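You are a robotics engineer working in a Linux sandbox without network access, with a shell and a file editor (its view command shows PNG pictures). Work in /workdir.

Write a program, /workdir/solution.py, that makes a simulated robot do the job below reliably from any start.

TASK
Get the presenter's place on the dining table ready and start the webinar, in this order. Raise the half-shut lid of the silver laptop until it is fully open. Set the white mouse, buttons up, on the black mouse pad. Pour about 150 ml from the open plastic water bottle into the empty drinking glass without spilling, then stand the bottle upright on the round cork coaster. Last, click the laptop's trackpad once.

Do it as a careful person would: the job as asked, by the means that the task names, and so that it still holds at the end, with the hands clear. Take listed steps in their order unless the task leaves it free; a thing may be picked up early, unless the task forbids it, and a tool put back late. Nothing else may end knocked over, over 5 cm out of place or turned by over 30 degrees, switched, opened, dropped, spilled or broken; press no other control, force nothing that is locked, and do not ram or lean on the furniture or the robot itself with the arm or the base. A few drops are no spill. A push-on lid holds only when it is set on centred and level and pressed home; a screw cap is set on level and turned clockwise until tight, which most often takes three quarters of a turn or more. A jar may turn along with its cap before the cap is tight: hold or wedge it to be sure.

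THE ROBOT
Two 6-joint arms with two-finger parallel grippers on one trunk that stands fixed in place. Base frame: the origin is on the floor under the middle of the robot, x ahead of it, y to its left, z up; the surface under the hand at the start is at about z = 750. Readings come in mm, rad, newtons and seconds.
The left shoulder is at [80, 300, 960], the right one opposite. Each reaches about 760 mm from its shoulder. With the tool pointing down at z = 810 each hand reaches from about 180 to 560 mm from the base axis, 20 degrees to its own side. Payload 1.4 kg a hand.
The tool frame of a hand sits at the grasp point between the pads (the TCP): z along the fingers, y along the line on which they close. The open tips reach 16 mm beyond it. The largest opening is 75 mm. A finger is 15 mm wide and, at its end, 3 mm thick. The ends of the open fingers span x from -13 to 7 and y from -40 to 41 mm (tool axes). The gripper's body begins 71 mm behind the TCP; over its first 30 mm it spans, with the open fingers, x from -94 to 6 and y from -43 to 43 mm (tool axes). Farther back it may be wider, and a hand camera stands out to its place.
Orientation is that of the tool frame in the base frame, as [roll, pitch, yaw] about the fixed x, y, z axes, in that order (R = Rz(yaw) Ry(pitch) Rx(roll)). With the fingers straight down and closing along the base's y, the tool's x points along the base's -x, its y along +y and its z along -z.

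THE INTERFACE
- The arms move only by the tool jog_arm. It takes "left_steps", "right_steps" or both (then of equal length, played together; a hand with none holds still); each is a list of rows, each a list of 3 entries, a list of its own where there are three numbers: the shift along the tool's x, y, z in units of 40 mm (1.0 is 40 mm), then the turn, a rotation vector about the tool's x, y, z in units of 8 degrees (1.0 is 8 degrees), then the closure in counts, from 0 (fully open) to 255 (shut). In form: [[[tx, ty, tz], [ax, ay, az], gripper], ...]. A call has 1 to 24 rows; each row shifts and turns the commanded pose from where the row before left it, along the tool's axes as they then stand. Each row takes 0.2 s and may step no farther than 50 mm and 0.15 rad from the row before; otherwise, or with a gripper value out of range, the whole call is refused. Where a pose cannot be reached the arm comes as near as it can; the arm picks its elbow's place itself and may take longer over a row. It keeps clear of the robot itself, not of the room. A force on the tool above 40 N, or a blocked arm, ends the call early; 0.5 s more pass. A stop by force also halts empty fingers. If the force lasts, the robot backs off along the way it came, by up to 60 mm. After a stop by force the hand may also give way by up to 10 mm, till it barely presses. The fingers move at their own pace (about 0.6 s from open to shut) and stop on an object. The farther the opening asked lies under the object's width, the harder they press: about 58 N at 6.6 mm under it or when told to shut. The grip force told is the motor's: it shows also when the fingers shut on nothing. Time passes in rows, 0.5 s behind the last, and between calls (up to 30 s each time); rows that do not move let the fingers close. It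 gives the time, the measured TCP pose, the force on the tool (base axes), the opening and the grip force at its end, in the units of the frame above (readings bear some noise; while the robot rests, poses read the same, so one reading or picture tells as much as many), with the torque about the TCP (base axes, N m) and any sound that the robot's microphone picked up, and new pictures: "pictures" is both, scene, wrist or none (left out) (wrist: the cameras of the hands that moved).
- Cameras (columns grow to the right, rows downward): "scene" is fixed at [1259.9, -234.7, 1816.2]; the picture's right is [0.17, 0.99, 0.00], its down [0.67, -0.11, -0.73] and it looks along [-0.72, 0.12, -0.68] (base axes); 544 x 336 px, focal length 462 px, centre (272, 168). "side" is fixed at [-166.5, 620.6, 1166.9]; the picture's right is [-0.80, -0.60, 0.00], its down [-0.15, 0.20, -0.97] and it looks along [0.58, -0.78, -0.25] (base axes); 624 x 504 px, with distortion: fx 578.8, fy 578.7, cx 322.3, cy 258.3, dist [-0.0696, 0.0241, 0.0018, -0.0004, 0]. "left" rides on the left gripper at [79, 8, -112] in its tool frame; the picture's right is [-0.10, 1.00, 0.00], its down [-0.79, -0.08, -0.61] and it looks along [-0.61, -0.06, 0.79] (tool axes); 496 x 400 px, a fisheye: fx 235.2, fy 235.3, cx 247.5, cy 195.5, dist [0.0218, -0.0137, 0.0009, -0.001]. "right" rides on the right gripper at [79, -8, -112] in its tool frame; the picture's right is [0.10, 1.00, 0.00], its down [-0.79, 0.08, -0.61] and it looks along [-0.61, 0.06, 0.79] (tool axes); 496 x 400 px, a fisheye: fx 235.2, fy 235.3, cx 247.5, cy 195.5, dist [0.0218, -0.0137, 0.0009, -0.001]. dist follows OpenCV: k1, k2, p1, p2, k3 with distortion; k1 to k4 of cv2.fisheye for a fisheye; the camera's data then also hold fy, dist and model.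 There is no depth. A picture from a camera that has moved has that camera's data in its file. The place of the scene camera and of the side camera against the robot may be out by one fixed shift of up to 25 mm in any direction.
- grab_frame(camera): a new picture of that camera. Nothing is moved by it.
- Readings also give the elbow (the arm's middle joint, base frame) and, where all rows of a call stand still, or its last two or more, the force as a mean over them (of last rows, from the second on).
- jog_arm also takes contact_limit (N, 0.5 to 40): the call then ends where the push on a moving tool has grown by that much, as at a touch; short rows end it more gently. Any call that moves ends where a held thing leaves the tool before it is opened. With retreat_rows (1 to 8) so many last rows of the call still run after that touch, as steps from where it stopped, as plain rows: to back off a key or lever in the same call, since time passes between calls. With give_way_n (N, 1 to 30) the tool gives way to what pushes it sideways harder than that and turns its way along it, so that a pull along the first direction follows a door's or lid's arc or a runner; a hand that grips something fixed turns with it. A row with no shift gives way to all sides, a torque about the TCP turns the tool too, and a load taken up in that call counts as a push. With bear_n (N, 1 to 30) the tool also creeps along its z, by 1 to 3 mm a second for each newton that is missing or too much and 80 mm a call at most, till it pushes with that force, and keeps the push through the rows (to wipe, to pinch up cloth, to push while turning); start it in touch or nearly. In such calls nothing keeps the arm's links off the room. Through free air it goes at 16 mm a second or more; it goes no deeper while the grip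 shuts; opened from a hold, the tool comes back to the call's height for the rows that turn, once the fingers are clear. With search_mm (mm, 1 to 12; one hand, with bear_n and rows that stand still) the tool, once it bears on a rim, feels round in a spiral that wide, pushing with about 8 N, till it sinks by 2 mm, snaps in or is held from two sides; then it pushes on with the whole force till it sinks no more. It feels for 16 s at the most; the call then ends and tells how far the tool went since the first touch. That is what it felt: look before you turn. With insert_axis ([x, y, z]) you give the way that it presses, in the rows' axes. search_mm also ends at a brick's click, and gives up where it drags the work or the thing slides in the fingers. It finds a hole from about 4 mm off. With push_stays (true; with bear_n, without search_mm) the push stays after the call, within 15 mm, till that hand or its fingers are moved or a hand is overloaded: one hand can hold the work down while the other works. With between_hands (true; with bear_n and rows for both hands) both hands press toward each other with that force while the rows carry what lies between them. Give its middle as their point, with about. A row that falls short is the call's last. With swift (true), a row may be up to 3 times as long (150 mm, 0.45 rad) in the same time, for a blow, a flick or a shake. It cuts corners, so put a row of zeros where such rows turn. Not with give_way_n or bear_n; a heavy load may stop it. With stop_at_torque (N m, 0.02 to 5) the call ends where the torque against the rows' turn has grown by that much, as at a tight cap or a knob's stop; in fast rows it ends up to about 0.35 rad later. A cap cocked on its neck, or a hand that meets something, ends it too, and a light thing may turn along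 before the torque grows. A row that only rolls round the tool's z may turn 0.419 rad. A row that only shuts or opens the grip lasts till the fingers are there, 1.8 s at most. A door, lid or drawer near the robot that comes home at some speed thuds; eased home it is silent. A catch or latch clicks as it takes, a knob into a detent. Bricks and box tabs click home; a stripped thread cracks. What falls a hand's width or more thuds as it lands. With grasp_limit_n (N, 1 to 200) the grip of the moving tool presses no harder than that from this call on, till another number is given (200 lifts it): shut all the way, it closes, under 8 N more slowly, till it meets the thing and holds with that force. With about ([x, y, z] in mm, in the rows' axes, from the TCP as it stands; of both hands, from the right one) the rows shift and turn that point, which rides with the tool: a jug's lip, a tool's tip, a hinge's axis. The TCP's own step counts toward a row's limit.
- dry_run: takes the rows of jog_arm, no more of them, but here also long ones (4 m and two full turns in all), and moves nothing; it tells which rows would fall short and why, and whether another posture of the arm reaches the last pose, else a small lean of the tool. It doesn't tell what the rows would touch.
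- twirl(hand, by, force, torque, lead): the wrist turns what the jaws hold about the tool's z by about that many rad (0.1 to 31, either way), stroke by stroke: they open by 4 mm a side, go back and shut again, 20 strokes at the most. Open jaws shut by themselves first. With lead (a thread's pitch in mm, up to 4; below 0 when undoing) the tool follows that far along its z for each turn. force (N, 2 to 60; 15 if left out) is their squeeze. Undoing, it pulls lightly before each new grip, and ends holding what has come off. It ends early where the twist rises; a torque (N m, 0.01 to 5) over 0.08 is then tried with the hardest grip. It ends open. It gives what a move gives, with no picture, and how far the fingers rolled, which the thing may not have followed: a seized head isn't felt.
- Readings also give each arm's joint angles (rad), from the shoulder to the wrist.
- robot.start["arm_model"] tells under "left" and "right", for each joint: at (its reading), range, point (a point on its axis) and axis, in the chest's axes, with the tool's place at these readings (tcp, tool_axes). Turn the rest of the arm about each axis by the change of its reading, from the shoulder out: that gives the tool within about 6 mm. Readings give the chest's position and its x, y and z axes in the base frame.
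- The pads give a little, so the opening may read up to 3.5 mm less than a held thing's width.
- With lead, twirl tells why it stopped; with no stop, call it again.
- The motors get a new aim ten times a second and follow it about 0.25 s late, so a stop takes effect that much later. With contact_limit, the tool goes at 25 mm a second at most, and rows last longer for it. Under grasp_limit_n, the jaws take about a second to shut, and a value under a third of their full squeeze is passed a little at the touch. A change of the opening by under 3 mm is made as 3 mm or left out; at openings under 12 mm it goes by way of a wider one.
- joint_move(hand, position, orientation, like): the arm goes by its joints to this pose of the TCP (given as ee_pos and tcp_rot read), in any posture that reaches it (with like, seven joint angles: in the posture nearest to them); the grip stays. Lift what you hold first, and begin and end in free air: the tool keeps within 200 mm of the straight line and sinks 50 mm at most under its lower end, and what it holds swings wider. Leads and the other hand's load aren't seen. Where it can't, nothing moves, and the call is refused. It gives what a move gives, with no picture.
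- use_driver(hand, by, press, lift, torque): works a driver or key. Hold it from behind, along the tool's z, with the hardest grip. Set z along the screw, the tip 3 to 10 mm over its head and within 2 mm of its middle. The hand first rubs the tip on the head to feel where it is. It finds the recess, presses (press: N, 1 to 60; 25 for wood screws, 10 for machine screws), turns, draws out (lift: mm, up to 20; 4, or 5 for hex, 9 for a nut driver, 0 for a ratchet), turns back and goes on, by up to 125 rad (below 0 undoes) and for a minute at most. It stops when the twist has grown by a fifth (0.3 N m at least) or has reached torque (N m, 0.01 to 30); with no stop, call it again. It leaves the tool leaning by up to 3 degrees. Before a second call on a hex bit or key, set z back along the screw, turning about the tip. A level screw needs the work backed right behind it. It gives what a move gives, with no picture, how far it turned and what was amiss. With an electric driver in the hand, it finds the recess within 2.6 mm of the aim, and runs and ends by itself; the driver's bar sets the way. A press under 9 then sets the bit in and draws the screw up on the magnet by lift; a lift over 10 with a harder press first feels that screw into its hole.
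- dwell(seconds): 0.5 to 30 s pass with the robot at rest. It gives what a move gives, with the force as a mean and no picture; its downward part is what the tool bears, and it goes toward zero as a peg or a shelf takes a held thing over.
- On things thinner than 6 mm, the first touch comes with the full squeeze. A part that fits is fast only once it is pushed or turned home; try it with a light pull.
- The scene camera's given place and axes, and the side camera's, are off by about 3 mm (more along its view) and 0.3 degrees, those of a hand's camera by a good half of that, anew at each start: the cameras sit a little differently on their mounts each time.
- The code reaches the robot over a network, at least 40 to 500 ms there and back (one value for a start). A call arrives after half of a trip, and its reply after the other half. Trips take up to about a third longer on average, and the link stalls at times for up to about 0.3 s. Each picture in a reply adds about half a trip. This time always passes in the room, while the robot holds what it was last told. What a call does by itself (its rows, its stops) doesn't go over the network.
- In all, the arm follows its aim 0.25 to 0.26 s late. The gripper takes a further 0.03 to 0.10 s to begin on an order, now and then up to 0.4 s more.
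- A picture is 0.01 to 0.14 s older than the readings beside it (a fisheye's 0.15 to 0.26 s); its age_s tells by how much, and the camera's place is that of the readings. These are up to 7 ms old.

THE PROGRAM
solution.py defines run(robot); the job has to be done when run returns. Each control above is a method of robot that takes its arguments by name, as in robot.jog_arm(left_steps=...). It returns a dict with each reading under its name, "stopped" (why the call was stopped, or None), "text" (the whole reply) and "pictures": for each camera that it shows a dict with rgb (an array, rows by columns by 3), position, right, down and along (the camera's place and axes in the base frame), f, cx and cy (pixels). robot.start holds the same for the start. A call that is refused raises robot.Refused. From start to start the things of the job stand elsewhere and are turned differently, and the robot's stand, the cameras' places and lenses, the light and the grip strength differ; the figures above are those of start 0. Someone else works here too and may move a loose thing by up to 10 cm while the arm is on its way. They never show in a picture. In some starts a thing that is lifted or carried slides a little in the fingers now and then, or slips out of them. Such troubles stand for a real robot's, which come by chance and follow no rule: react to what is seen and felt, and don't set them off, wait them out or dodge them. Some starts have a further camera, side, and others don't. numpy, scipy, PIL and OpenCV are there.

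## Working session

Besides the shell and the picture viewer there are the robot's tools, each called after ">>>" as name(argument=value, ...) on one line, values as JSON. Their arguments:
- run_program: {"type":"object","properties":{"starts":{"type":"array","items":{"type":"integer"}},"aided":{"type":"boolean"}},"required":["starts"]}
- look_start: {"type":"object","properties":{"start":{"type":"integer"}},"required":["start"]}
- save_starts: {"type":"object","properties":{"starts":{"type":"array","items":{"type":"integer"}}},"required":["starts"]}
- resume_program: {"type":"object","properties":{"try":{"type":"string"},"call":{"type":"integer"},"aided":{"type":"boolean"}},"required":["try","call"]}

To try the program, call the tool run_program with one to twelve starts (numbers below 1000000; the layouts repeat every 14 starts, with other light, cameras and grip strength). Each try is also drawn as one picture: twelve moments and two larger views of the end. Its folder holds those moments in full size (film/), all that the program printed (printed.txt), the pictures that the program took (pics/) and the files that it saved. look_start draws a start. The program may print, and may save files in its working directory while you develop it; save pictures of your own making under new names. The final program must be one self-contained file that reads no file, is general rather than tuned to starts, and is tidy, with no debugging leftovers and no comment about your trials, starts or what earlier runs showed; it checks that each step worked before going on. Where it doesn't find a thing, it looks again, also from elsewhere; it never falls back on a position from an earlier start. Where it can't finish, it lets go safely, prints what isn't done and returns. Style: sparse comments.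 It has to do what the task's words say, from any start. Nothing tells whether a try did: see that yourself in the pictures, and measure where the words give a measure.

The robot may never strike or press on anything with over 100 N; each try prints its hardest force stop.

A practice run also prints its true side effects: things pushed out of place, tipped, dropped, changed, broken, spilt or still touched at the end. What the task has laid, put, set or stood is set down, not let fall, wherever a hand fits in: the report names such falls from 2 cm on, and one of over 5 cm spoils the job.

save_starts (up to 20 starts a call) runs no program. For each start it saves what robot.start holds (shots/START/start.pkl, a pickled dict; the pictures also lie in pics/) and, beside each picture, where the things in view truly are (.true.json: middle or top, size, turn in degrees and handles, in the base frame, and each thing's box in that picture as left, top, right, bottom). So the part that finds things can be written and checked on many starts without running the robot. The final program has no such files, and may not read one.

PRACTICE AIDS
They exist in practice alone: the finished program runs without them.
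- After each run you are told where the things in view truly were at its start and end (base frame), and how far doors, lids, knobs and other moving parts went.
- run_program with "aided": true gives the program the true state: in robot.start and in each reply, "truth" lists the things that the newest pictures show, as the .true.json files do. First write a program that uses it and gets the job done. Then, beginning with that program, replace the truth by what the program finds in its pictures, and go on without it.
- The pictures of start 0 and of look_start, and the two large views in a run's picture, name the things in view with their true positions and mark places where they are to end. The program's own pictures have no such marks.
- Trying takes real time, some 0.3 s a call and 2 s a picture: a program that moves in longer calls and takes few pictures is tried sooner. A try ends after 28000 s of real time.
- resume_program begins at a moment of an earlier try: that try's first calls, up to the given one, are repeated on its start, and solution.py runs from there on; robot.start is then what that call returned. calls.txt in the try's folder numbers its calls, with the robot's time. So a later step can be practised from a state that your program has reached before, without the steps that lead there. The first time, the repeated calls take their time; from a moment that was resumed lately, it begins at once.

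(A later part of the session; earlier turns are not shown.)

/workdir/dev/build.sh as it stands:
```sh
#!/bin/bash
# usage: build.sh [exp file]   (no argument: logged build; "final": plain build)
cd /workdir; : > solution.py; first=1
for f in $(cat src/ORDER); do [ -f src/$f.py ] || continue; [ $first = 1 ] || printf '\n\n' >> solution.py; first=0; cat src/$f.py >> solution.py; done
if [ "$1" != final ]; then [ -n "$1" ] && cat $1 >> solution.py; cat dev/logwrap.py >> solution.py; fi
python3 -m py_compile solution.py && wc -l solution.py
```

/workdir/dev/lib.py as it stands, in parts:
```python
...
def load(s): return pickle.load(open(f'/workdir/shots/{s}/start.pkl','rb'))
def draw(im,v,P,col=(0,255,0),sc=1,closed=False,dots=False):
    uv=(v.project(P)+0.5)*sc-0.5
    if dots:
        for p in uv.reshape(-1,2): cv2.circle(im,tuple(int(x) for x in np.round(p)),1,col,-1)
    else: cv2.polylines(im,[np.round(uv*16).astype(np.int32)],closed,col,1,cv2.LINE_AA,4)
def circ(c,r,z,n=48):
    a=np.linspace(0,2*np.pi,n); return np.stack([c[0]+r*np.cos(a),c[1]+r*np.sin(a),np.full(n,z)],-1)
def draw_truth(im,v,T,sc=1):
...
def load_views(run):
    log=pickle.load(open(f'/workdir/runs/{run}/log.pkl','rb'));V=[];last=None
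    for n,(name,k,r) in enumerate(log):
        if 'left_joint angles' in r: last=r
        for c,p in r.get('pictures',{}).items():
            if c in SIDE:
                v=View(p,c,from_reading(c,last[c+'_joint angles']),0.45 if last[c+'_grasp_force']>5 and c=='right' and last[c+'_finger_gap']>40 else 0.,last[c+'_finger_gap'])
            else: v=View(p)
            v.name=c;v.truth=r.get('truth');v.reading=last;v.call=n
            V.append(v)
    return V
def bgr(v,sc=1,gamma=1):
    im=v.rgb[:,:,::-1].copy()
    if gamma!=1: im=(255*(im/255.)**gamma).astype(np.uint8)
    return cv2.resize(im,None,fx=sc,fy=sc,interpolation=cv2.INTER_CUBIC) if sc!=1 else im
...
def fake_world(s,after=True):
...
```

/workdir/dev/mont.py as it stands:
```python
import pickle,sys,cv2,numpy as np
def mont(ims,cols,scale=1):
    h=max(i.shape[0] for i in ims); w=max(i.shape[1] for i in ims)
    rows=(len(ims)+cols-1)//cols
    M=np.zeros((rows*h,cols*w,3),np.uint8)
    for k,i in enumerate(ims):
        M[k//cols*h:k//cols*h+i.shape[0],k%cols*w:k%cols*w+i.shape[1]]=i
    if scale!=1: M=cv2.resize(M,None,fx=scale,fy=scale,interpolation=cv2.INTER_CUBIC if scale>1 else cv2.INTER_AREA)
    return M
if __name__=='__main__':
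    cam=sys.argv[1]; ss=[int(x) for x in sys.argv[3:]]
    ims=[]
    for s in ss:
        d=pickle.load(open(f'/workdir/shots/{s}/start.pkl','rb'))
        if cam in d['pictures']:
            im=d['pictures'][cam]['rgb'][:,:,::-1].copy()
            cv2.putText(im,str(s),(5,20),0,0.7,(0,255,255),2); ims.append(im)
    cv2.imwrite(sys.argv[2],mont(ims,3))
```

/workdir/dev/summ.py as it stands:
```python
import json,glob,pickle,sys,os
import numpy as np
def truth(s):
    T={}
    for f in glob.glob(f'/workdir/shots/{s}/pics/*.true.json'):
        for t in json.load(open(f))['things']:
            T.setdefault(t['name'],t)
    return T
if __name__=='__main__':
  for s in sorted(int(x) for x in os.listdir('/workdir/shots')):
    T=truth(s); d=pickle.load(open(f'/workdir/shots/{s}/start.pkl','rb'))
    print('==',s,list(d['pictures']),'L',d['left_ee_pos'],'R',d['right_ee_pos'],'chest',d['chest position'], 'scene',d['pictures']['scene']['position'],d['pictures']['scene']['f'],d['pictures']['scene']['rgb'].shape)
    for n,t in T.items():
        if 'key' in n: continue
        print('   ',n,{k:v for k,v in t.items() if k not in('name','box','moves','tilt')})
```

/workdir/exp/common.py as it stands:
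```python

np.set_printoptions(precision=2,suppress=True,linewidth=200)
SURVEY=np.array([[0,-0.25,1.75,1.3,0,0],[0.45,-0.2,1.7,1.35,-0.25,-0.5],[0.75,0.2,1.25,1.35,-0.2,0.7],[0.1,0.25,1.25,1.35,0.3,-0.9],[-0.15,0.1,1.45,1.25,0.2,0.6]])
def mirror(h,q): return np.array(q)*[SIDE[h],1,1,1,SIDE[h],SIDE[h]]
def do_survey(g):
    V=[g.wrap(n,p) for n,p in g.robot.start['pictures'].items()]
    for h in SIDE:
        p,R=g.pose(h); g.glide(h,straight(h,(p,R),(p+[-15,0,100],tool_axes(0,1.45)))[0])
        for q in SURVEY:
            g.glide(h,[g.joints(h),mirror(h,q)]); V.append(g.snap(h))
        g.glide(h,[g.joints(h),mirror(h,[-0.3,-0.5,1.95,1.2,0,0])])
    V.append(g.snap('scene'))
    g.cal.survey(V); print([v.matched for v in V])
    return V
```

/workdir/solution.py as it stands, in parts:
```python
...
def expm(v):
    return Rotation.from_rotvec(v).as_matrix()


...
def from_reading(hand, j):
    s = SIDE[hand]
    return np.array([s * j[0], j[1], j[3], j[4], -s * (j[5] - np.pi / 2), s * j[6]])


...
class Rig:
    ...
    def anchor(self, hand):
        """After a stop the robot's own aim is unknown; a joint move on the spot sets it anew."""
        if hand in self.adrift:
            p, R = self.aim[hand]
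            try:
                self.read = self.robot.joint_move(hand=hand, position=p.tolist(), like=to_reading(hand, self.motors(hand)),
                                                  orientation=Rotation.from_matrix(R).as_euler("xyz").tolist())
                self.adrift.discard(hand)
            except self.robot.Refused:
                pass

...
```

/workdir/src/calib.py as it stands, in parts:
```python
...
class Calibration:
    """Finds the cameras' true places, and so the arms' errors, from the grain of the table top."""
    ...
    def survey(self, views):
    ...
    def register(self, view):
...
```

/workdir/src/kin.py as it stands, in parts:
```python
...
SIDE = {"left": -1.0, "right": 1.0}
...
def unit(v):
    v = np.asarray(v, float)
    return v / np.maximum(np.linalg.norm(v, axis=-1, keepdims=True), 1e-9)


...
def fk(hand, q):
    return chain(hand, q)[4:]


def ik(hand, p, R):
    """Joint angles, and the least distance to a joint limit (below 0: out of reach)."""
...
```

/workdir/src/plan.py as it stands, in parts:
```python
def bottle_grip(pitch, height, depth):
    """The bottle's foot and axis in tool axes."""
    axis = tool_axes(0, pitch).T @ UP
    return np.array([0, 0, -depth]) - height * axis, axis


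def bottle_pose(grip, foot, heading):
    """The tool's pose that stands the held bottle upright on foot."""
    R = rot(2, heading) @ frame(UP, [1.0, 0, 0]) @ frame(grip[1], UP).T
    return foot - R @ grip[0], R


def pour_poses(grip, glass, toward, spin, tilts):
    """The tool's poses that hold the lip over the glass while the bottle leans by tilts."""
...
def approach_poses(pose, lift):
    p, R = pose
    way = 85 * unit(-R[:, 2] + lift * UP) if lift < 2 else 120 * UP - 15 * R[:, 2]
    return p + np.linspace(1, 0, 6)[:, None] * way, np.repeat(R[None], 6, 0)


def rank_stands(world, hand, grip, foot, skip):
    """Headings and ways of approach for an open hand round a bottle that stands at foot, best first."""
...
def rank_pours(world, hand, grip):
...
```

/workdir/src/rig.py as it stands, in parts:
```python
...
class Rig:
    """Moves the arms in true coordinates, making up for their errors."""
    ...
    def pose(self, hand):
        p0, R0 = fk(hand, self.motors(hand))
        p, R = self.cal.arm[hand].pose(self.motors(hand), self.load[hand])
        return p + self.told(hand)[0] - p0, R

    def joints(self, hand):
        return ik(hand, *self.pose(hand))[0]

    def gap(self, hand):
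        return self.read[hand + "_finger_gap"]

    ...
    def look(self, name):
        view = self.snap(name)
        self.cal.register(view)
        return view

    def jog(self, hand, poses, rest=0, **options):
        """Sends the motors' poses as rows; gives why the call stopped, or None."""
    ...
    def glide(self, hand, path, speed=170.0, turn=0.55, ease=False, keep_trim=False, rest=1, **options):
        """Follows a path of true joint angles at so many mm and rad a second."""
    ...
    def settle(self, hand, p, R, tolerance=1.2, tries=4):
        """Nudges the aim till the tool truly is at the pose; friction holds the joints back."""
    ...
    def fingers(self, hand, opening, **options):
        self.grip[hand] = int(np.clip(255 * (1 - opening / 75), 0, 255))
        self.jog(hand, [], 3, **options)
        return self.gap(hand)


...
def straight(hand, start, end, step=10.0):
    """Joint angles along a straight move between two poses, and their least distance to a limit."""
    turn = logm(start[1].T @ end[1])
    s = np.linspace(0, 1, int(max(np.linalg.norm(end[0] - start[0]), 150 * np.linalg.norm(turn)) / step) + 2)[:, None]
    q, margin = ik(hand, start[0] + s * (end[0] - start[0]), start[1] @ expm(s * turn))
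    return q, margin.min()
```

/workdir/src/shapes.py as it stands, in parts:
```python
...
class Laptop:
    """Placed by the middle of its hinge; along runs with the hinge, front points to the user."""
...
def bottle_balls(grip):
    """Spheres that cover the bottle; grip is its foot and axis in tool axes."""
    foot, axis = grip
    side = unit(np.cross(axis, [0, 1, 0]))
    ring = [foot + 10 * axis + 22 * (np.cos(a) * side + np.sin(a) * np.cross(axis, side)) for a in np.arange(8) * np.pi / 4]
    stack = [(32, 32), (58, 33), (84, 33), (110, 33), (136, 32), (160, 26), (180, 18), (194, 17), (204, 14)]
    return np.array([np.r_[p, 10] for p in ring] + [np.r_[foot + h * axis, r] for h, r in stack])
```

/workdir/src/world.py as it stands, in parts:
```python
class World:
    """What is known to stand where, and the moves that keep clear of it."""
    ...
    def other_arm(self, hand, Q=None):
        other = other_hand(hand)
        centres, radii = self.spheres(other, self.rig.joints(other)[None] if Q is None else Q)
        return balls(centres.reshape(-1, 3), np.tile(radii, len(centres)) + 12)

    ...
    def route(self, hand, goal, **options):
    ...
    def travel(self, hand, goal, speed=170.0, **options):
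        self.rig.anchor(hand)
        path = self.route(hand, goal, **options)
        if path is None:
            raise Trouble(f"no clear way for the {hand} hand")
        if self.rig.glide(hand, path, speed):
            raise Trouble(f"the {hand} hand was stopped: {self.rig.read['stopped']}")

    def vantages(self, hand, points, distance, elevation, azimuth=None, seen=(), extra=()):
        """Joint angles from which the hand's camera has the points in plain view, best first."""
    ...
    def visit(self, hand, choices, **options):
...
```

View /workdir/start0/pics/000_scene.png

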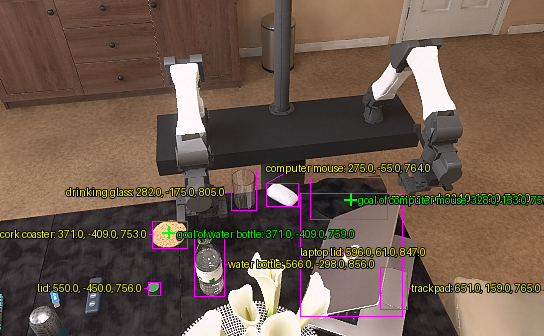

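```bash
cd /workdir; cat > dev/lay.py <<'EOF'
exec(open('/workdir/dev/lib.py').read())
for s in range(14):
    T=truth(s);c=lambda n:tuple(int(v) for v in T[n]['centre'][:2]) if n in T else None
    print(s,'hinge',T['laptop lid']['pivot'][:2],'mouse',c('computer mouse'),T['computer mouse']['yaw'],'pad',c('mouse pad'),'bot',c('water bottle'),'gl',c('drinking glass'),'co',c('cork coaster'),'cap',c('lid'),'side' in load(s)['pictures'])
EOF
python3 dev/lay.py
cat > dev/t_van.py <<'EOF'
exec(open('/workdir/dev/lib.py').read())
for s in (0,1,2,3,4):
    W=fake_world(s)
    for h in SIDE:
        for name,c,top in(('glass',W.glass,110),('bottle',W.bottle,213)):
            pts=np.array([c+[0,0,0],c+[0,0,top/2],c+[0,0,top]])
            t=time.time();V=W.vantages(h,pts,220,0.35,seen=(name,));t1=time.time()
            if not V: print(s,h,name,'none');continue
            r=W.route(h,V[0]);p,R=fk(h,V[0]);eye=p+R@CAMERA_AT;d=eye-pts[1]
            print(s,h,name,len(V),'dist',round(np.linalg.norm(d)),'el',round(np.degrees(np.arcsin(unit(d)[2]))),V[0],None if r is None else len(r),round(t1-t,2),round(time.time()-t1,2))
EOF
python3 dev/t_van.py
```

```text
0 hinge [560.0, -4.0] mouse (275, -55) -47.0 pad (324, 152) bot (566, -298) gl (282, -175) co (371, -409) cap (550, -450) True
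1 hinge [646.0, 216.0] mouse (474, -14) 156.0 pad (370, 160) bot (735, 30) gl (614, -158) co (758, -232) cap None True
2 hinge [510.0, 96.0] mouse (240, 8) 126.0 pad (274, 252) bot (451, -99) gl (242, -152) co (348, -339) cap (500, -350) True
3 hinge [560.0, 46.0] mouse (271, -9) 160.0 pad (324, 202) bot (470, -98) gl (464, -214) co (412, -329) cap (550, -400) True
4 hinge [610.0, 46.0] mouse (326, -26) -59.0 pad (374, 202) bot (532, -190) gl (340, -179) co (349, -312) cap None True
5 hinge [610.0, 46.0] mouse (334, -76) 81.0 pad (374, 202) bot (526, -135) gl (353, -187) co (422, -397) cap (600, -400) True
6 hinge [560.0, -4.0] mouse (275, -92) 54.0 pad (324, 152) bot (556, -306) gl (425, -151) co (310, -366) cap (550, -450) True
7 hinge [610.0, 96.0] mouse (383, 31) 98.0 pad (374, 252) bot (586, -198) gl (465, -70) co (379, -219) cap (600, -350) True
8 hinge [560.0, 46.0] mouse (268, 0) 167.0 pad (324, 202) bot (574, -183) gl (406, -123) co (384, -264) cap None True
9 hinge [660.0, 46.0] mouse (427, -6) -104.0 pad (424, 202) bot (599, -141) gl (402, -96) co (550, -287) cap (650, -400) True
10 hinge [560.0, 96.0] mouse (303, 6) 23.0 pad (324, 252) bot (543, -84) gl (306, -156) co (447, -231) cap (550, -350) True
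11 hinge [560.0, -4.0] mouse (288, -90) -53.0 pad (324, 152) bot (569, -214) gl (399, -211) co (418, -393) cap (550, -450) True
12 hinge [610.0, 46.0] mouse (351, -46) -114.0 pad (374, 202) bot (543, -122) gl (319, -156) co (561, -316) cap (600, -400) True
13 hinge [610.0, 96.0] mouse (347, 22) -86.0 pad (374, 252) bot (556, -56) gl (355, -73) co (334, -254) cap None True
0 left glass 38 dist 217 el 18 [-0.994  0.436  2.012 -0.007 -0.37   0.029] 3 0.05 0.02
0 left bottle 92 dist 222 el 20 [-1.006  1.108  1.249 -0.693  0.233  1.53 ] 3 0.03 0.01
0 right glass 25 dist 218 el 19 [-0.187  0.059  2.47   0.706  0.793 -1.076] 2 0.02 0.0
0 right bottle 155 dist 226 el 23 [-0.095  0.246  1.953  0.27   0.032 -0.039] 2 0.03 0.0
1 left glass 140 dist 217 el 19 [-0.665  1.078  0.869  0.36  -0.118 -0.208] 3 0.03 0.01
1 left bottle 11 dist 216 el 14 [-0.485  1.027  0.828  0.376  0.353 -0.272] 3 0.03 0.12
1 right glass 151 dist 220 el 18 [ 0.287  0.506  1.916 -0.092 -0.102 -0.16 ] 2 0.03 0.0
1 right bottle 126 dist 227 el 18 [ 0.383  1.049  0.87   0.182  0.169 -0.905] 2 0.03 0.0
2 left glass 33 dist 233 el 18 [-0.957  0.312  2.153  0.032 -0.404  0.319] 3 0.03 0.04
2 left bottle 57 dist 235 el 19 [-0.825  0.341  1.889  0.177  0.099 -0.45 ] 3 0.03 0.02
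2 right glass 16 dist 224 el 21 [-0.108 -0.418  2.71   0.652  0.813 -1.23 ] 2 0.02 0.0
2 right bottle 149 dist 226 el 23 [ 0.389 -0.007  2.243  0.215 -0.013 -0.098] 2 0.03 0.0
3 left glass 42 dist 225 el 20 [-1.072  1.058  0.838  0.734  0.512 -0.616] 4 0.03 0.03
3 left bottle 59 dist 231 el 21 [-0.982  0.496  1.586  0.399  0.555 -0.477] 3 0.03 0.02
3 right glass 143 dist 223 el 21 [ 0.215 -0.     2.523 -0.097  0.04  -0.284] 2 0.03 0.0
3 right bottle 128 dist 226 el 23 [ 0.375  0.06   2.173  0.221 -0.013 -0.093] 2 0.03 0.0
4 left glass 79 dist 217 el 18 [-0.898  0.537  1.859  0.042 -0.394 -0.011] 3 0.03 0.01
4 left bottle 88 dist 235 el 20 [-0.716  0.857  1.041  0.534 -0.172 -0.085] 3 0.03 0.03
4 right glass 46 dist 233 el 23 [ 0.064 -0.404  2.735  0.282  0.49  -0.314] 2 0.03 0.0
4 right bottle 144 dist 216 el 19 [-0.007  0.239  2.098  0.105  0.533  0.151] 2 0.03 0.0
```

```bash
cd /workdir; cat > dev/logwrap.py <<'EOF'


import pickle as _pickle, traceback as _tb
class _Log:
    def __init__(self, robot):
        self._r=robot; self.start=robot.start; self.Refused=robot.Refused; self.notes=[]; self.old=[]
        if 'REPLAY' in globals():
            self.old=_pickle.load(open(f'/workdir/runs/{REPLAY[0]}/log.pkl','rb'))[:REPLAY[1]+1]; self.start=self.old[0][2]
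        self.log=[('start',None,self.start)]
    def __getattr__(self,name):
        f=getattr(self._r,name)
        def call(**k):
            if len(self.log)<len(self.old):
                assert self.old[len(self.log)][0]==name,(len(self.log),name)
                self.log.append(self.old[len(self.log)]); return self.log[-1][2]
            r=f(**k); self.log.append((name,k,r)); return r
        return call
_run=run
def run(robot):
    L=_Log(robot)
    try: _run(L)
    except Exception: print(_tb.format_exc()[-900:])
    finally:
        _pickle.dump(L.log,open('log.pkl','wb')); _pickle.dump(L.notes,open('notes.pkl','wb'))
EOF
cat >> exp/common.py <<'EOF'
def known(robot):
    T={}
    for _,_,r in robot.log:
        tr=r.get('truth') or []
        for t in (tr if isinstance(tr,list) else tr.get('things',[])): T[t['name']]=t
    return T
def from_truth(W):
    T=known(W.rig.robot);t=T['laptop lid']
    W.laptop=Laptop(t['pivot'][0],t['pivot'][1],np.arctan2(t['axis'][1],t['axis'][0]),np.radians(t['now']))
    c=lambda n:np.r_[T[n]['centre'][:2],750.]
    W.bottle,W.glass,W.coaster,W.pad=c('water bottle'),c('drinking glass'),c('cork coaster'),c('mouse pad')
    W.mouse=np.r_[c('computer mouse'),np.radians(T['computer mouse']['yaw']+90)]
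    L=W.laptop;W.clutter=[(L.hinge+311*L.along-84*L.front,120,1150)]
    return T
def mark(g,*a): print(len(g.robot.log)-1,*a)
EOF
cat > exp/e4.py <<'EOF'
def run(robot):
    g=Rig(robot); do_survey(g); W=World(g); T=from_truth(W)
    print(T['water bottle'],T['drinking glass'])
    h,o='right','left'
    for name,c,top in(('glass',W.glass,110),('bottle',W.bottle,213)):
        pts=np.array([c,c+[0,0,top/2],c+[0,0,top]])
        W.visit(h,W.vantages(h,pts,200 if name=='glass' else 260,0.3,seen=(name,))); v=g.look(h); mark(g,name,v.matched)
    grip=bottle_grip(np.radians(18),105,14)
    sc,heading,lift=rank_stands(W,h,grip,W.bottle,('bottle',))[0]
    P,R=approach_poses(bottle_pose(grip,W.bottle,heading),lift);Q=ik(h,P,R)[0]
    W.travel(h,Q[0]); g.settle(h,P[0],R[0]); v=g.look(h); mark(g,'pre',sc,heading,lift,v.matched,np.degrees(v.slack))
    g.glide(h,[g.joints(h)]+list(Q[1:4]),60,keep_trim=True); g.settle(h,P[3],R[3]); g.look(h)
    g.glide(h,[g.joints(h)]+list(Q[4:]),40,keep_trim=True); print(g.settle(h,P[-1],R[-1])); g.look(h)
    print('gap',g.fingers(h,0,grasp_limit_n=35),g.read['right_grasp_force']); g.jog(h,[],3); print(g.gap(h),g.read['right_grasp_force'],g.read['right_contact_force']); g.look(h)
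    print(known(robot)['water bottle'])
    g.load[h]=0.4; p,R=g.pose(h)
    g.glide(h,straight(h,(p,R),(p+[0,0,60],R))[0],50); v=g.look(h); mark(g,'lifted',g.pose(h)[0]-p,g.read['right_contact_force'],v.matched,np.degrees(v.slack))
    print(known(robot)['water bottle'])
    W.held[h]=bottle_balls(grip); W.bottle=None
    sc,toward,spin=rank_pours(W,h,grip)[0]; print(sc,np.degrees([toward,spin]))
    Q=ik(h,*pour_poses(grip,W.glass,toward,spin,np.radians(np.arange(0,111,10))))[0]
    c=W.glass;pts=np.array([c,c+[0,0,55],c+[0,0,110],c+[0,0,150]])
    V=W.vantages(o,pts,210,0.3,seen=('glass',),extra=[W.other_arm(o,Q)]); print(len(V),W.visit(o,V)); v=g.look(o); mark(g,'obs',v.matched,v.pos-c)
    g.glide(h,[g.joints(h),Q[0]],100,0.4); g.look(o); g.look(h)
    for t0,t1 in((0,30),(30,50),(50,55),(55,60)):
        g.glide(h,[g.joints(h)]+list(ik(h,*pour_poses(grip,W.glass,toward,spin,np.radians(np.linspace(t0,t1,5)[1:])))[0]),100,0.3); g.look(o); v=g.look(h)
        mark(g,t1,known(robot)['water bottle'],g.read['right_contact_force'],v.matched,np.degrees(v.slack))
    print(g.read['text'][:1500])
EOF
cat exp/common.py exp/e4.py > exp/_t.py; dev/build.sh exp/_t.py
```

```text
874 solution.py
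```

>>> run_program(starts=[4], aided=true)

```text
start 4: the program ran to its end; ended at 102 s after 64 calls; force stops 0; side effects: water bottle tipped; water bottle is still touched; picture: runs/005_start4/film.png
truly, at the start (base frame, mm): laptop lid middle [646.0, 111.0, 847.0], turned to 44.8 degrees (shut 0.0, open 105.0); computer mouse middle [326.0, -26.0, 764.0], turned -59.0 degrees; mouse pad middle [374.0, 202.0, 762.0], turned 0.0 degrees; water bottle middle [532.0, -190.0, 856.0], turned 126.0 degrees; drinking glass middle [340.0, -179.0, 805.0], turned 161.0 degrees; cork coaster middle [349.0, -312.0, 753.0], turned 30.0 degrees; trackpad middle [701.0, 209.0, 765.0], slid to -0.0 (shut 0.0, open 1.0); right arrow key middle [556.0, 215.0, 764.0], slid to -0.0 (shut 0.0, open 2.0); backslash key middle [528.0, 165.0, 764.0], slid to -0.0 (shut 0.0, open 2.0); enter key middle [543.0, 178.0, 764.0], slid to -0.0 (shut 0.0, open 2.0); right shift key middle [557.0, 192.0, 764.0], slid to -0.0 (shut 0.0, open 2.0); down arrow key middle [573.0, 205.0, 764.0], slid to -0.0 (shut 0.0, open 2.0); delete key middle [523.0, 145.0, 764.0], slid to -0.0 (shut 0.0, open 2.0); quote key middle [566.0, 165.0, 764.0], slid to -0.0 (shut 0.0, open 2.0); up arrow key middle [589.0, 196.0, 764.0], slid to -0.0 (shut 0.0, open 2.0); slash key middle [584.0, 177.0, 764.0], slid to -0.0 (shut 0.0, open 2.0)
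truly, at the end (base frame, mm): laptop lid middle [646.0, 111.0, 847.0], turned to 44.8 degrees (shut 0.0, open 105.0); computer mouse middle [326.0, -26.0, 764.0], turned -59.0 degrees; mouse pad middle [374.0, 202.0, 762.0], turned 0.0 degrees; water bottle middle [350.0, -280.0, 840.0], turned 175.0 degrees; drinking glass middle [340.0, -179.0, 805.0], turned 161.0 degrees; cork coaster middle [349.0, -312.0, 753.0], turned 30.0 degrees; trackpad middle [701.0, 209.0, 765.0], slid to -0.0 (shut 0.0, open 1.0); right mouse button middle [356.0, -26.0, 767.0], slid to -0.0 (shut 0.0, open 1.0); mouse wheel middle [348.0, -13.0, 768.0], turned to 0.0 degrees (shut 0.0, open 360.0); left mouse button middle [340.0, 1.0, 767.0], slid to -0.0 (shut 0.0, open 1.0); lid middle [600.0, -400.0, 756.0], turned 0.0 degrees; backslash key middle [528.0, 165.0, 764.0], slid to -0.0 (shut 0.0, open 2.0); left bracket key middle [561.0, 146.0, 764.0], slid to -0.0 (shut 0.0, open 2.0); slide clicker middle [600.0, -550.0, 759.0], turned 0.0 degrees; O key middle [595.0, 127.0, 764.0], slid to -0.0 (shut 0.0, open 2.0); clicker back button middle [606.0, -550.0, 768.0], slid to -0.0 (shut 0.0, open 2.0)
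truly, parts that move: laptop lid turns from 0 (shut) to 105 (open) degrees: 44.8 at the start, 44.8 to 44.8 on the way, 44.8 at the end; trackpad slides from 0 (shut) to 1 (open) mm: -0 at the start, -0 to -0 on the way, -0 at the end; right arrow key slides from 0 (shut) to 2 (open) mm: -0 at the start, -0 to -0 on the way, -0 at the end; backslash key slides from 0 (shut) to 2 (open) mm: -0 at the start, -0 to -0 on the way, -0 at the end; enter key slides from 0 (shut) to 2 (open) mm: -0 at the start, -0 to -0 on the way, -0 at the end; right shift key slides from 0 (shut) to 2 (open) mm: -0 at the start, -0 to -0 on the way, -0 at the end; down arrow key slides from 0 (shut) to 2 (open) mm: -0 at the start, -0 to -0 on the way, -0 at the end; delete key slides from 0 (shut) to 2 (open) mm: -0 at the start, -0 to -0 on the way, -0 at the end
 [532.0, -190.0, 856.0], 'size': [64.0, 64.0, 213.0], 'yaw': 126.0, 'tilt': 0, 'foot_top_z': [750.0, 963.0]} {'name': 'drinking glass', 'centre': [340.0, -179.0, 805.0], 'size': [72.0, 70.0, 110.0], 'yaw': 161.0, 'tilt': 0, 'foot_top_z': [750.0, 860.0]}
27 glass 27
29 bottle 99
33 pre 28.92394165325948 0.5780298667365247 0 21 [-0.01 -0.01 -0.02 -0.04  0.11  0.23]
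2.0033740024638576
gap 62.3 35.3
62.3 35.0 [-0.3, -1.7, 0.8]
{'name': 'water bottle', 'centre': [528.0, -182.0, 857.0], 'size': [64.0, 64.0, 213.0], 'yaw': 133.0, 'tilt': 1, 'foot_top_z': [750.0, 964.0]}
47 lifted [-15.47  -3.48  23.94] [-1.9, 1.2, -8.4] 22 [-0.06 -0.04 -0.03 -0.05 -0.01  0.13]
{'name': 'water bottle', 'centre': [512.0, -184.0, 879.0], 'size': [64.0, 64.0, 213.0], 'yaw': 132.0, 'tilt': 7, 'foot_top_z': [768.0, 990.0]}
18.28672129716765 [105. -45.]
45 True
49 obs 41 [-50.76 194.65 129.91]
55 30 {'name': 'water bottle', 'centre': [348.0, -274.0, 866.0], 'size': [64.0, 64.0, 213.0], 'yaw': 163.0, 'tilt': 30, 'foot_top_z': [752.0, 980.0]} [1.7, -2.8, -4.7] 25 [-0.05 -0.02 -0.04 -0.08 -0.06 -0.01]
58 50 {'name': 'water bottle', 'centre': [345.0, -275.0, 848.0], 'size': [64.0, 64.0, 213.0], 'yaw': 171.0, 'tilt': 49, 'foot_top_z': [745.0, 950.0]} [-2.4, -3.3, -1.8] 29 [-0.05 -0.02 -0.03 -0.07 -0.01  0.09]
61 55 {'name': 'water bottle', 'centre': [344.0, -274.0, 842.0], 'size': [64.0, 64.0, 213.0], 'yaw': 173.0, 'tilt': 54, 'foot_top_z': [744.0, 940.0]} [0.9, -2.2, -1.1] 32 [-0.02 -0.01 -0.02 -0.03  0.02  0.08]
64 60 {'name': 'water bottle', 'centre': [350.0, -280.0, 840.0], 'size': [64.0, 64.0, 213.0], 'yaw': 175.0, 'tilt': 59, 'foot_top_z': [747.0, 932.0]} [-0.2, -2.0, 0.6] 32 [-0.01 -0.02 -0.03 -0.06 -0.02  0.02]
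time_s: 101.3
left_ee_pos: [331.9, -110.7, 871.1]
left_tcp_rot: [-2.084, 0.471, 2.789]
left_contact_force: [-3.0, 1.5, 0.0]
left_wrist_torque: [0.01, -0.06, 0.06]
left_finger_gap: 74.9
left_grasp_force: 0.1
left_joint angles: [0.705, 0.628, 0.0, 1.878, -0.227, 0.737, 0.475]
left_elbow: [194.1, 186.0, 1173.2]
right_ee_pos: [354.0, -285.2, 824.1]
right_tcp_rot: [-2.616, 0.3, -1.609]
right_contact_force: [-0.2, -2.0, 0.6]
right_wrist_torque: [0.24, 0.11, -0.01]
right_finger_gap: 62.3
right_grasp_force: 34.2
right_joint angles: [0.084, -0.07, 0.0, 2.712, -0.07, 1.375, -1.311]
right_elbow: [62.0, -300.0, 1222.9]
right joints allow a turn about the tool's z of: [3.665, -0.698]
chest position: [-0.1, -0.2, 960.1]
chest axes: [[1.0, 0.0, 0.0], [0.0, 1.0, 0.0001], [0.0, -0.0001, 1.0]]
```

```bash
cd /workdir; cat > dev/show.py <<'EOF'
# usage: show.py run out cols scale calls...
exec(open('/workdir/dev/lib.py').read())
run,out,cols,sc=sys.argv[1],sys.argv[2],int(sys.argv[3]),float(sys.argv[4]);calls=[int(x) for x in sys.argv[5:]]
V=load_views(run)
if not calls: print([(v.call,v.name[0]) for v in V]);sys.exit()
ims=[]
for c in calls:
    for v in V:
        if v.call==c:
            im=bgr(v,1,0.75);cv2.putText(im,f'{v.call}{v.name[0]}',(5,20),0,0.6,(0,255,255),2);ims.append(im)
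cv2.imwrite(f'/workdir/view/{out}.png',mont(ims,cols,sc))
EOF
python3 dev/show.py 005_start4 a 3 1; python3 dev/show.py 005_start4 a 3 1 27 29 33 41 47 49
```

```text
[(0, 's'), (0, 'r'), (0, 'l'), (0, 's'), (3, 'l'), (5, 'l'), (7, 'l'), (9, 'l'), (11, 'l'), (15, 'r'), (17, 'r'), (19, 'r'), (21, 'r'), (23, 'r'), (25, 's'), (27, 'r'), (29, 'r'), (33, 'r'), (36, 'r'), (42, 'r'), (45, 'r'), (47, 'r'), (49, 'l'), (51, 'l'), (52, 'r'), (54, 'l'), (55, 'r'), (57, 'l'), (58, 'r'), (60, 'l'), (61, 'r'), (63, 'l'), (64, 'r')]
```

View /workdir/view/a.png

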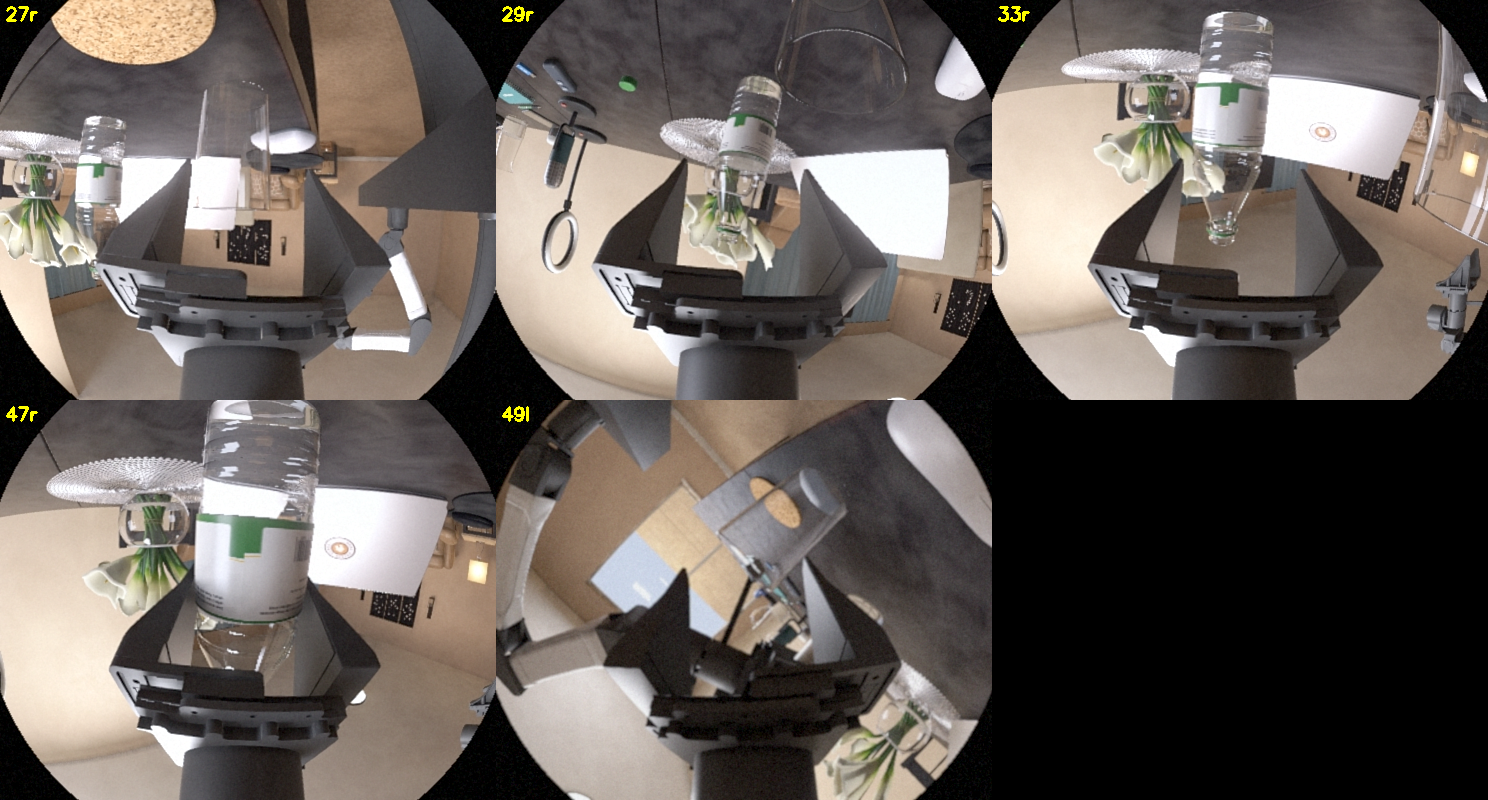

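```bash
cd /workdir; cat > dev/replay.py <<'EOF'
# replays a run offline through the current solution.py; usage: exec then replay(run)
exec(open('/workdir/dev/lib.py').read())
class Replay:
    class Refused(Exception): pass
    def __init__(s,run):
        s.old=pickle.load(open(f'/workdir/runs/{run}/log.pkl','rb'));s.start=s.old[0][2];s.log=[s.old[0]];s.notes=[]
    def __getattr__(s,name):
        def call(**k):
            s.log.append(s.old[len(s.log)]);assert s.log[-1][0]==name,(len(s.log),name);return s.log[-1][2]
        return call
def aims(run):
    log=pickle.load(open(f'/workdir/runs/{run}/log.pkl','rb'));r=log[0][2];out=[]
    told=lambda r,h:(np.array(r[h+'_ee_pos']),Rotation.from_euler('xyz',r[h+'_tcp_rot']).as_matrix())
    A={h:told(r,h) for h in SIDE}
    for n,(name,k,r) in enumerate(log):
        if name=='joint_move': A[k['hand']]=(np.array(k['position']),Rotation.from_euler('xyz',k['orientation']).as_matrix())
        if name!='jog_arm':continue
        for h in SIDE:
            if h+'_steps' in k:
                p,R=A[h]
                for t,w,_ in k[h+'_steps']: p=p+R@np.array(t)*40;R=R@expm(np.array(w)*np.radians(8))
                A[h]=(p,R) if not r['stopped'] else told(r,h)
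                out.append((n,h,(p,R),told(r,h),r,k))
    return out
def tr(r): return {t['name']:t for t in (r.get('truth') or [])}
EOF
cat > dev/a1.py <<'EOF'
exec(open('/workdir/dev/replay.py').read())
for n,h,a,t,r,k in aims('005_start4'):
    if n>25: print(n,h[0],len(k[h+'_steps']),'dp',np.round(t[0]-a[0],1),'dq',np.round(np.degrees(from_reading(h,r[h+'_joint angles'])-ik(h,*a)[0]),1),r[h+'_contact_force'],r[h+'_wrist_torque'],r['time_s'])
for v in load_views('005_start4'):
    t={t['name']:t for t in v.truth or []}.get('water bottle')
    if t and v.call>25: print(v.call,t['centre'],t['yaw'],t['tilt'])
EOF
python3 dev/a1.py
```

```text
26 r 15 dp [ 3.6 -1.7  2.5] dq [-0.  -0.2 -0.7  0.2 -0.4  0.4] [0.5, -1.1, 2.7] [-0.05, 0.08, -0.08] 50.0
28 r 16 dp [1.4 0.4 4.3] dq [-0.1 -0.4 -0.6  0.8  0.3 -0.3] [0.6, -0.7, 1.8] [0.0, 0.07, 0.07] 54.6
30 r 10 dp [2.6 0.3 2.4] dq [ 0.2 -0.2 -0.5  0.5 -0.4  0.2] [-1.7, 1.0, 2.5] [0.02, 0.13, -0.03] 58.1
31 r 2 dp [ 3.6 -0.   2.6] dq [ 0.2 -0.1 -0.6  0.3 -0.7  0.3] [0.1, 0.3, 2.0] [0.01, 0.07, -0.04] 59.3
32 r 2 dp [ 3.7 -0.2  2.1] dq [ 0.3 -0.1 -0.6  0.4 -1.   0.4] [0.9, 0.4, -0.2] [-0.01, 0.0, -0.04] 60.5
34 r 6 dp [-1.3 -1.3  0.9] dq [-0.1 -0.4  0.1  0.5  0.2 -0.2] [-2.4, -0.7, 2.5] [-0.02, 0.03, 0.03] 63.2
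35 r 2 dp [-0.6 -1.7  2. ] dq [-0.2 -0.6  0.   0.7  0.2 -0.3] [-2.9, -1.3, 1.4] [-0.01, 0.0, 0.08] 64.4
37 r 6 dp [ 1.4 -5.2  2.9] dq [-0.5 -0.6  0.1  0.1 -0.1 -0.3] [-3.3, -2.0, 3.2] [-0.02, -0.02, 0.04] 67.0
38 r 2 dp [ 3.  -7.6  3.3] dq [-0.8 -0.4  0.2 -0.4 -0.4 -0.3] [-2.3, -1.9, 1.0] [0.02, -0.02, 0.02] 68.2
39 r 2 dp [ 4.8 -9.6  3.5] dq [-1.  -0.3 -0.  -0.4 -0.8 -0.3] [-1.6, -2.2, 2.0] [0.01, -0.07, -0.02] 69.4
40 r 2 dp [ 6.6 -9.9  4.1] dq [-0.7 -0.2 -0.2 -0.6 -1.5 -0.5] [-0.1, -0.8, 0.5] [-0.02, -0.05, -0.05] 70.7
41 r 2 dp [ 8.1 -9.5  5. ] dq [-0.6 -0.2 -0.3 -0.9 -1.8 -0.4] [-0.5, -1.5, 0.9] [-0.06, -0.03, -0.07] 72.0
43 r 3 dp [ 7.8 -9.1  5.2] dq [-0.6 -0.2 -0.3 -0.8 -1.5 -0.5] [-0.4, -1.9, 0.8] [-0.03, 0.02, 0.05] 74.3
44 r 3 dp [ 7.9 -9.1  5.2] dq [-0.6 -0.2 -0.3 -0.8 -1.5 -0.5] [-0.3, -1.7, 0.8] [-0.05, -0.02, 0.02] 75.7
46 r 8 dp [-18.2  -3.5 -35.9] dq [-0.1  2.1  1.1  3.9 -0.5  0. ] [-1.9, 1.2, -8.4] [0.01, -0.05, -0.01] 78.8
48 l 20 dp [3.1 2.3 2.2] dq [ 0.5 -0.4 -0.4  1.3  0.2  0.6] [-2.8, 3.1, 1.5] [0.1, -0.05, 0.02] 84.6
50 r 11 dp [ -6.3  -4.1 -15. ] dq [-0.   1.1  0.5  1.2 -3.4 -0.3] [-0.9, 0.8, -5.6] [-0.03, 0.0, 0.01] 88.2
53 r 10 dp [-13.1  -1.6 -13. ] dq [-0.2  1.2  0.3  2.6 -1.3  0.8] [1.7, -2.8, -4.7] [0.17, 0.12, 0.02] 92.1
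56 r 8 dp [-16.3  -0.8 -13.2] dq [-0.4  1.1  0.3  3.2  0.5  0.6] [-2.4, -3.3, -1.8] [0.15, 0.15, 0.04] 95.6
59 r 4 dp [-17.3  -1.3 -12.4] dq [-0.5  0.6  0.1  4.1  0.7  0.6] [0.9, -2.2, -1.1] [0.13, 0.2, 0.03] 98.3
62 r 5 dp [-12.1  -2.7  -8.5] dq [-0.4  0.3 -0.2  3.4  0.3  1. ] [-0.2, -2.0, 0.6] [0.24, 0.11, -0.01] 101.3
27 [532.0, -190.0, 856.0] 126.0 0
29 [532.0, -190.0, 856.0] 126.0 0
33 [532.0, -190.0, 856.0] 126.0 0
36 [532.0, -190.0, 856.0] 126.0 0
42 [532.0, -187.0, 857.0] 130.0 1
45 [528.0, -182.0, 857.0] 133.0 1
47 [512.0, -184.0, 879.0] 132.0 7
49 [513.0, -184.0, 879.0] 132.0 7
51 [349.0, -261.0, 868.0] 159.0 4
52 [349.0, -261.0, 868.0] 159.0 4
54 [348.0, -274.0, 866.0] 163.0 30
55 [348.0, -274.0, 866.0] 163.0 30
57 [345.0, -275.0, 848.0] 171.0 49
58 [345.0, -275.0, 848.0] 171.0 49
60 [344.0, -274.0, 842.0] 173.0 54
61 [344.0, -274.0, 842.0] 173.0 54
63 [350.0, -280.0, 840.0] 175.0 59
64 [350.0, -280.0, 840.0] 175.0 59
```

```bash
cd /workdir; cat >> dev/replay.py <<'EOF'
def calibrated(run,nsurvey=15):
    V=load_views(run);cal=Calibration();cal.survey(V[:nsurvey] if V[3].name=='side' else V[:nsurvey-1]);n=nsurvey if V[3].name=='side' else nsurvey-1
    for v in V[n:]: cal.register(v)
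    return V,cal
EOF
cat > dev/a2.py <<'EOF'
exec(open('/workdir/dev/replay.py').read())
V,cal=calibrated('005_start4');pickle.dump(0,open('/tmp/x','wb'))
for h in SIDE: x=cal.arm[h].x;print(h,np.degrees(x[:12]),x[12:18],np.degrees(x[18:]))
ims=[]
for v in V:
    if v.call in(29,33,36,42):
        im=bgr(v,2,0.75);T={t['name']:t for t in v.truth};c=T['water bottle']['centre']
        for r,z in((32,755),(32,815),(32,880),(14,963)): draw(im,v,circ(c,r,z),sc=2)
        p,R=v.tool
        for s in(-1,1): draw(im,v,p+np.array([[0,s*37.5,15],[6,s*37.5,15],[6,s*37.5,-48]])@R.T,(0,0,255),2)
        print(v.call,R.T@(np.array(c)-p))
        ims.append(im[0:520,240:760])
cv2.imwrite('view/a.png',mont(ims,2))
EOF
python3 dev/a2.py
```

```text
left [ 1.087 -0.297 -1.251 -2.249 -0.684 -0.821  0.     0.088  0.095  1.081  0.42   0.537] [ 1.279  0.659  1.04  -0.212 -0.965  0.383] [-0.107  0.133  0.065]
right [ 0.148 -1.725  0.997 -5.383 -0.564 -0.418  0.     0.056  0.04   0.102  0.25   0.546] [-1.377 -0.595  1.095 -0.164 -0.881 -0.685] [-0.133 -0.129  0.061]
29 [-48.187   8.869 135.104]
33 [-1.113 -0.168 70.363]
36 [ 0.672  1.866 20.572]
42 [ -0.266   4.845 -13.909]
```

View /workdir/view/a.png

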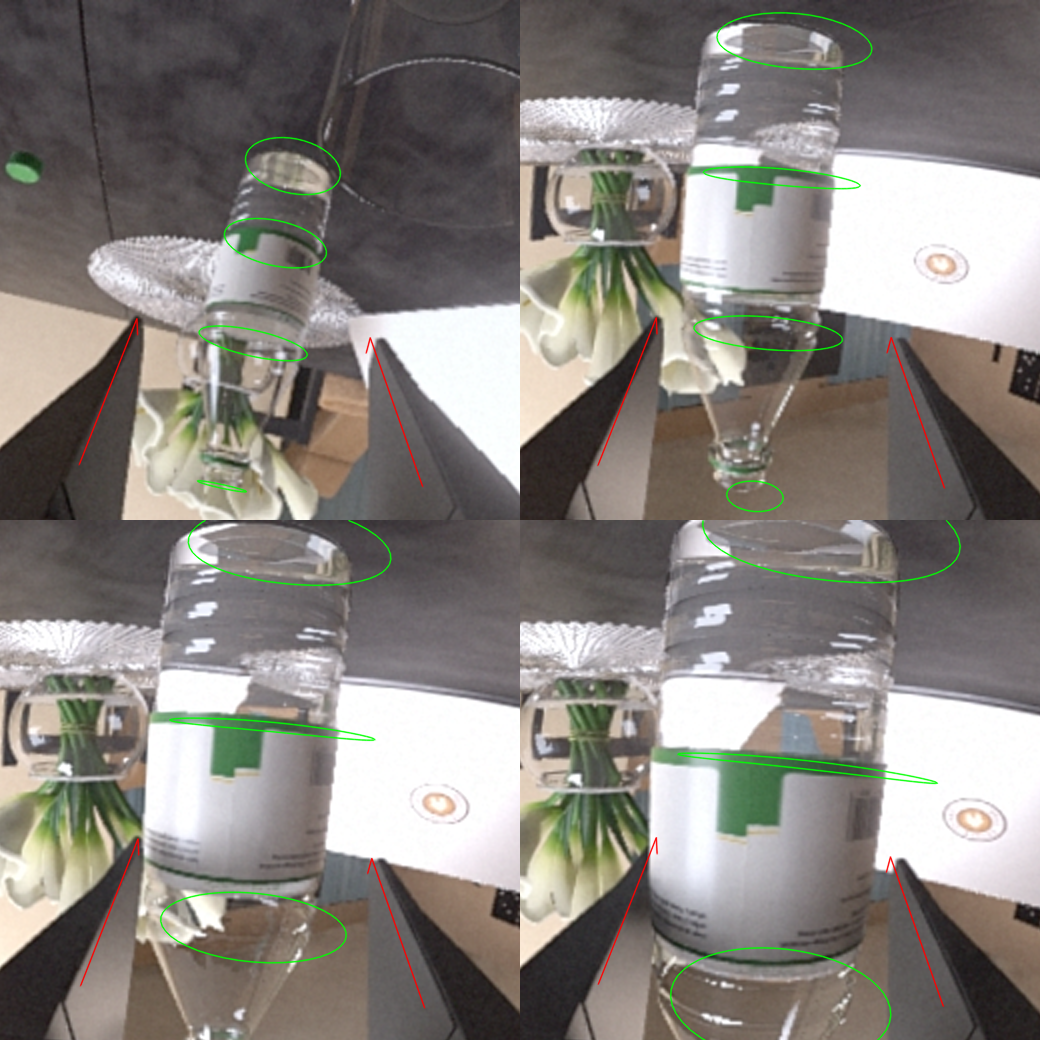

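```bash
cd /workdir; cat > dev/a3.py <<'EOF'
exec(open('/workdir/dev/replay.py').read())
V=load_views('005_start4');cal=Calibration();cal.survey(V[:15]);print([v.matched for v in V[:15]])
for h in SIDE: x=cal.arm[h].x;print(h,np.degrees(x[:12]),x[12:18],np.degrees(x[18:]));print(np.degrees(np.sqrt(np.diag(np.linalg.inv(cal.arm[h].info)))[:12]))
for v in V[:15]: print(v.name,v.pos,np.degrees(v.slack) if v.hand else v.slack)
T=truth(4)
G=np.clip(cal.grain*50+128,0,255).astype(np.uint8);G=cv2.cvtColor(G,cv2.COLOR_GRAY2BGR)
ims=[]
for k in(4,5,6,9,10,11):
    v=V[k];im=bgr(v,1,0.75);draw_truth(im,v,T);ims.append(im)
cv2.imwrite('view/a.png',mont(ims,3));cv2.imwrite('view/b.png',G)
EOF
python3 dev/a3.py
```

```text
[95, 63, 47, 66, 43, 36, 58, 45, 21, 81, 71, 73, 49, 71, 96]
left [ 0.809  0.035 -1.595 -1.94  -0.524 -1.098  0.     0.069  0.098  0.777  0.302  0.51 ] [ 0.871  0.115 -0.633  0.315 -0.202  0.836] [ 0.082 -0.089  0.01 ]
[0.314 0.531 0.814 0.567 0.219 0.381 0.01  0.035 0.078 0.343 0.474 0.5  ]
right [ 0.211 -1.508  0.213 -5.171 -0.512 -0.635  0.     0.057  0.098  0.408  0.48   0.51 ] [-0.82  -0.316 -0.102  0.402 -0.821 -0.188] [-0.144 -0.13   0.063]
[0.306 0.473 0.721 0.489 0.214 0.366 0.01  0.031 0.078 0.336 0.473 0.5  ]
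scene [1037.095  113.039 1583.743] [-3.205 17.339 -1.957 -0.001 -0.     0.001]
right [ 324.948 -310.602  990.999] [-0.058 -0.002  0.03   0.114  0.099 -0.031]
left [326.895 309.781 994.996] [ 0.007 -0.035 -0.058 -0.066 -0.154  0.02 ]
side [1760.899  243.399 1834.433] [-5.101 10.899 -7.767  0.001 -0.002  0.003]
left [ 192.772  306.086 1131.645] [ 0.085 -0.005  0.011  0.038  0.061 -0.179]
left [ 222.879  306.716 1157.903] [ 0.073 -0.008  0.013  0.062  0.053 -0.091]
left [ 220.448   75.016 1143.695] [ 0.07   0.028  0.025  0.007  0.297 -0.011]
left [ 374.884  348.724 1128.449] [-0.083  0.002 -0.001  0.    -0.113  0.11 ]
left [ 308.084  263.309 1147.446] [-0.139  0.018  0.004 -0.061 -0.153  0.144]
right [ 194.57  -309.069 1127.444] [-0.062  0.003 -0.02  -0.09  -0.012  0.085]
right [ 224.811 -305.247 1156.665] [ 0.031 -0.011 -0.031 -0.068  0.046  0.125]
right [ 214.412  -73.635 1143.718] [ 0.046 -0.016 -0.009 -0.024 -0.15  -0.016]
right [ 378.675 -347.308 1133.572] [ 0.003 -0.028 -0.016  0.046 -0.056 -0.055]
right [ 303.828 -262.96  1143.112] [ 0.044  0.047  0.048 -0.03   0.065 -0.111]
scene [1037.103  112.619 1584.115] [-3.197 16.919 -1.585 -0.    -0.001  0.   ]
```

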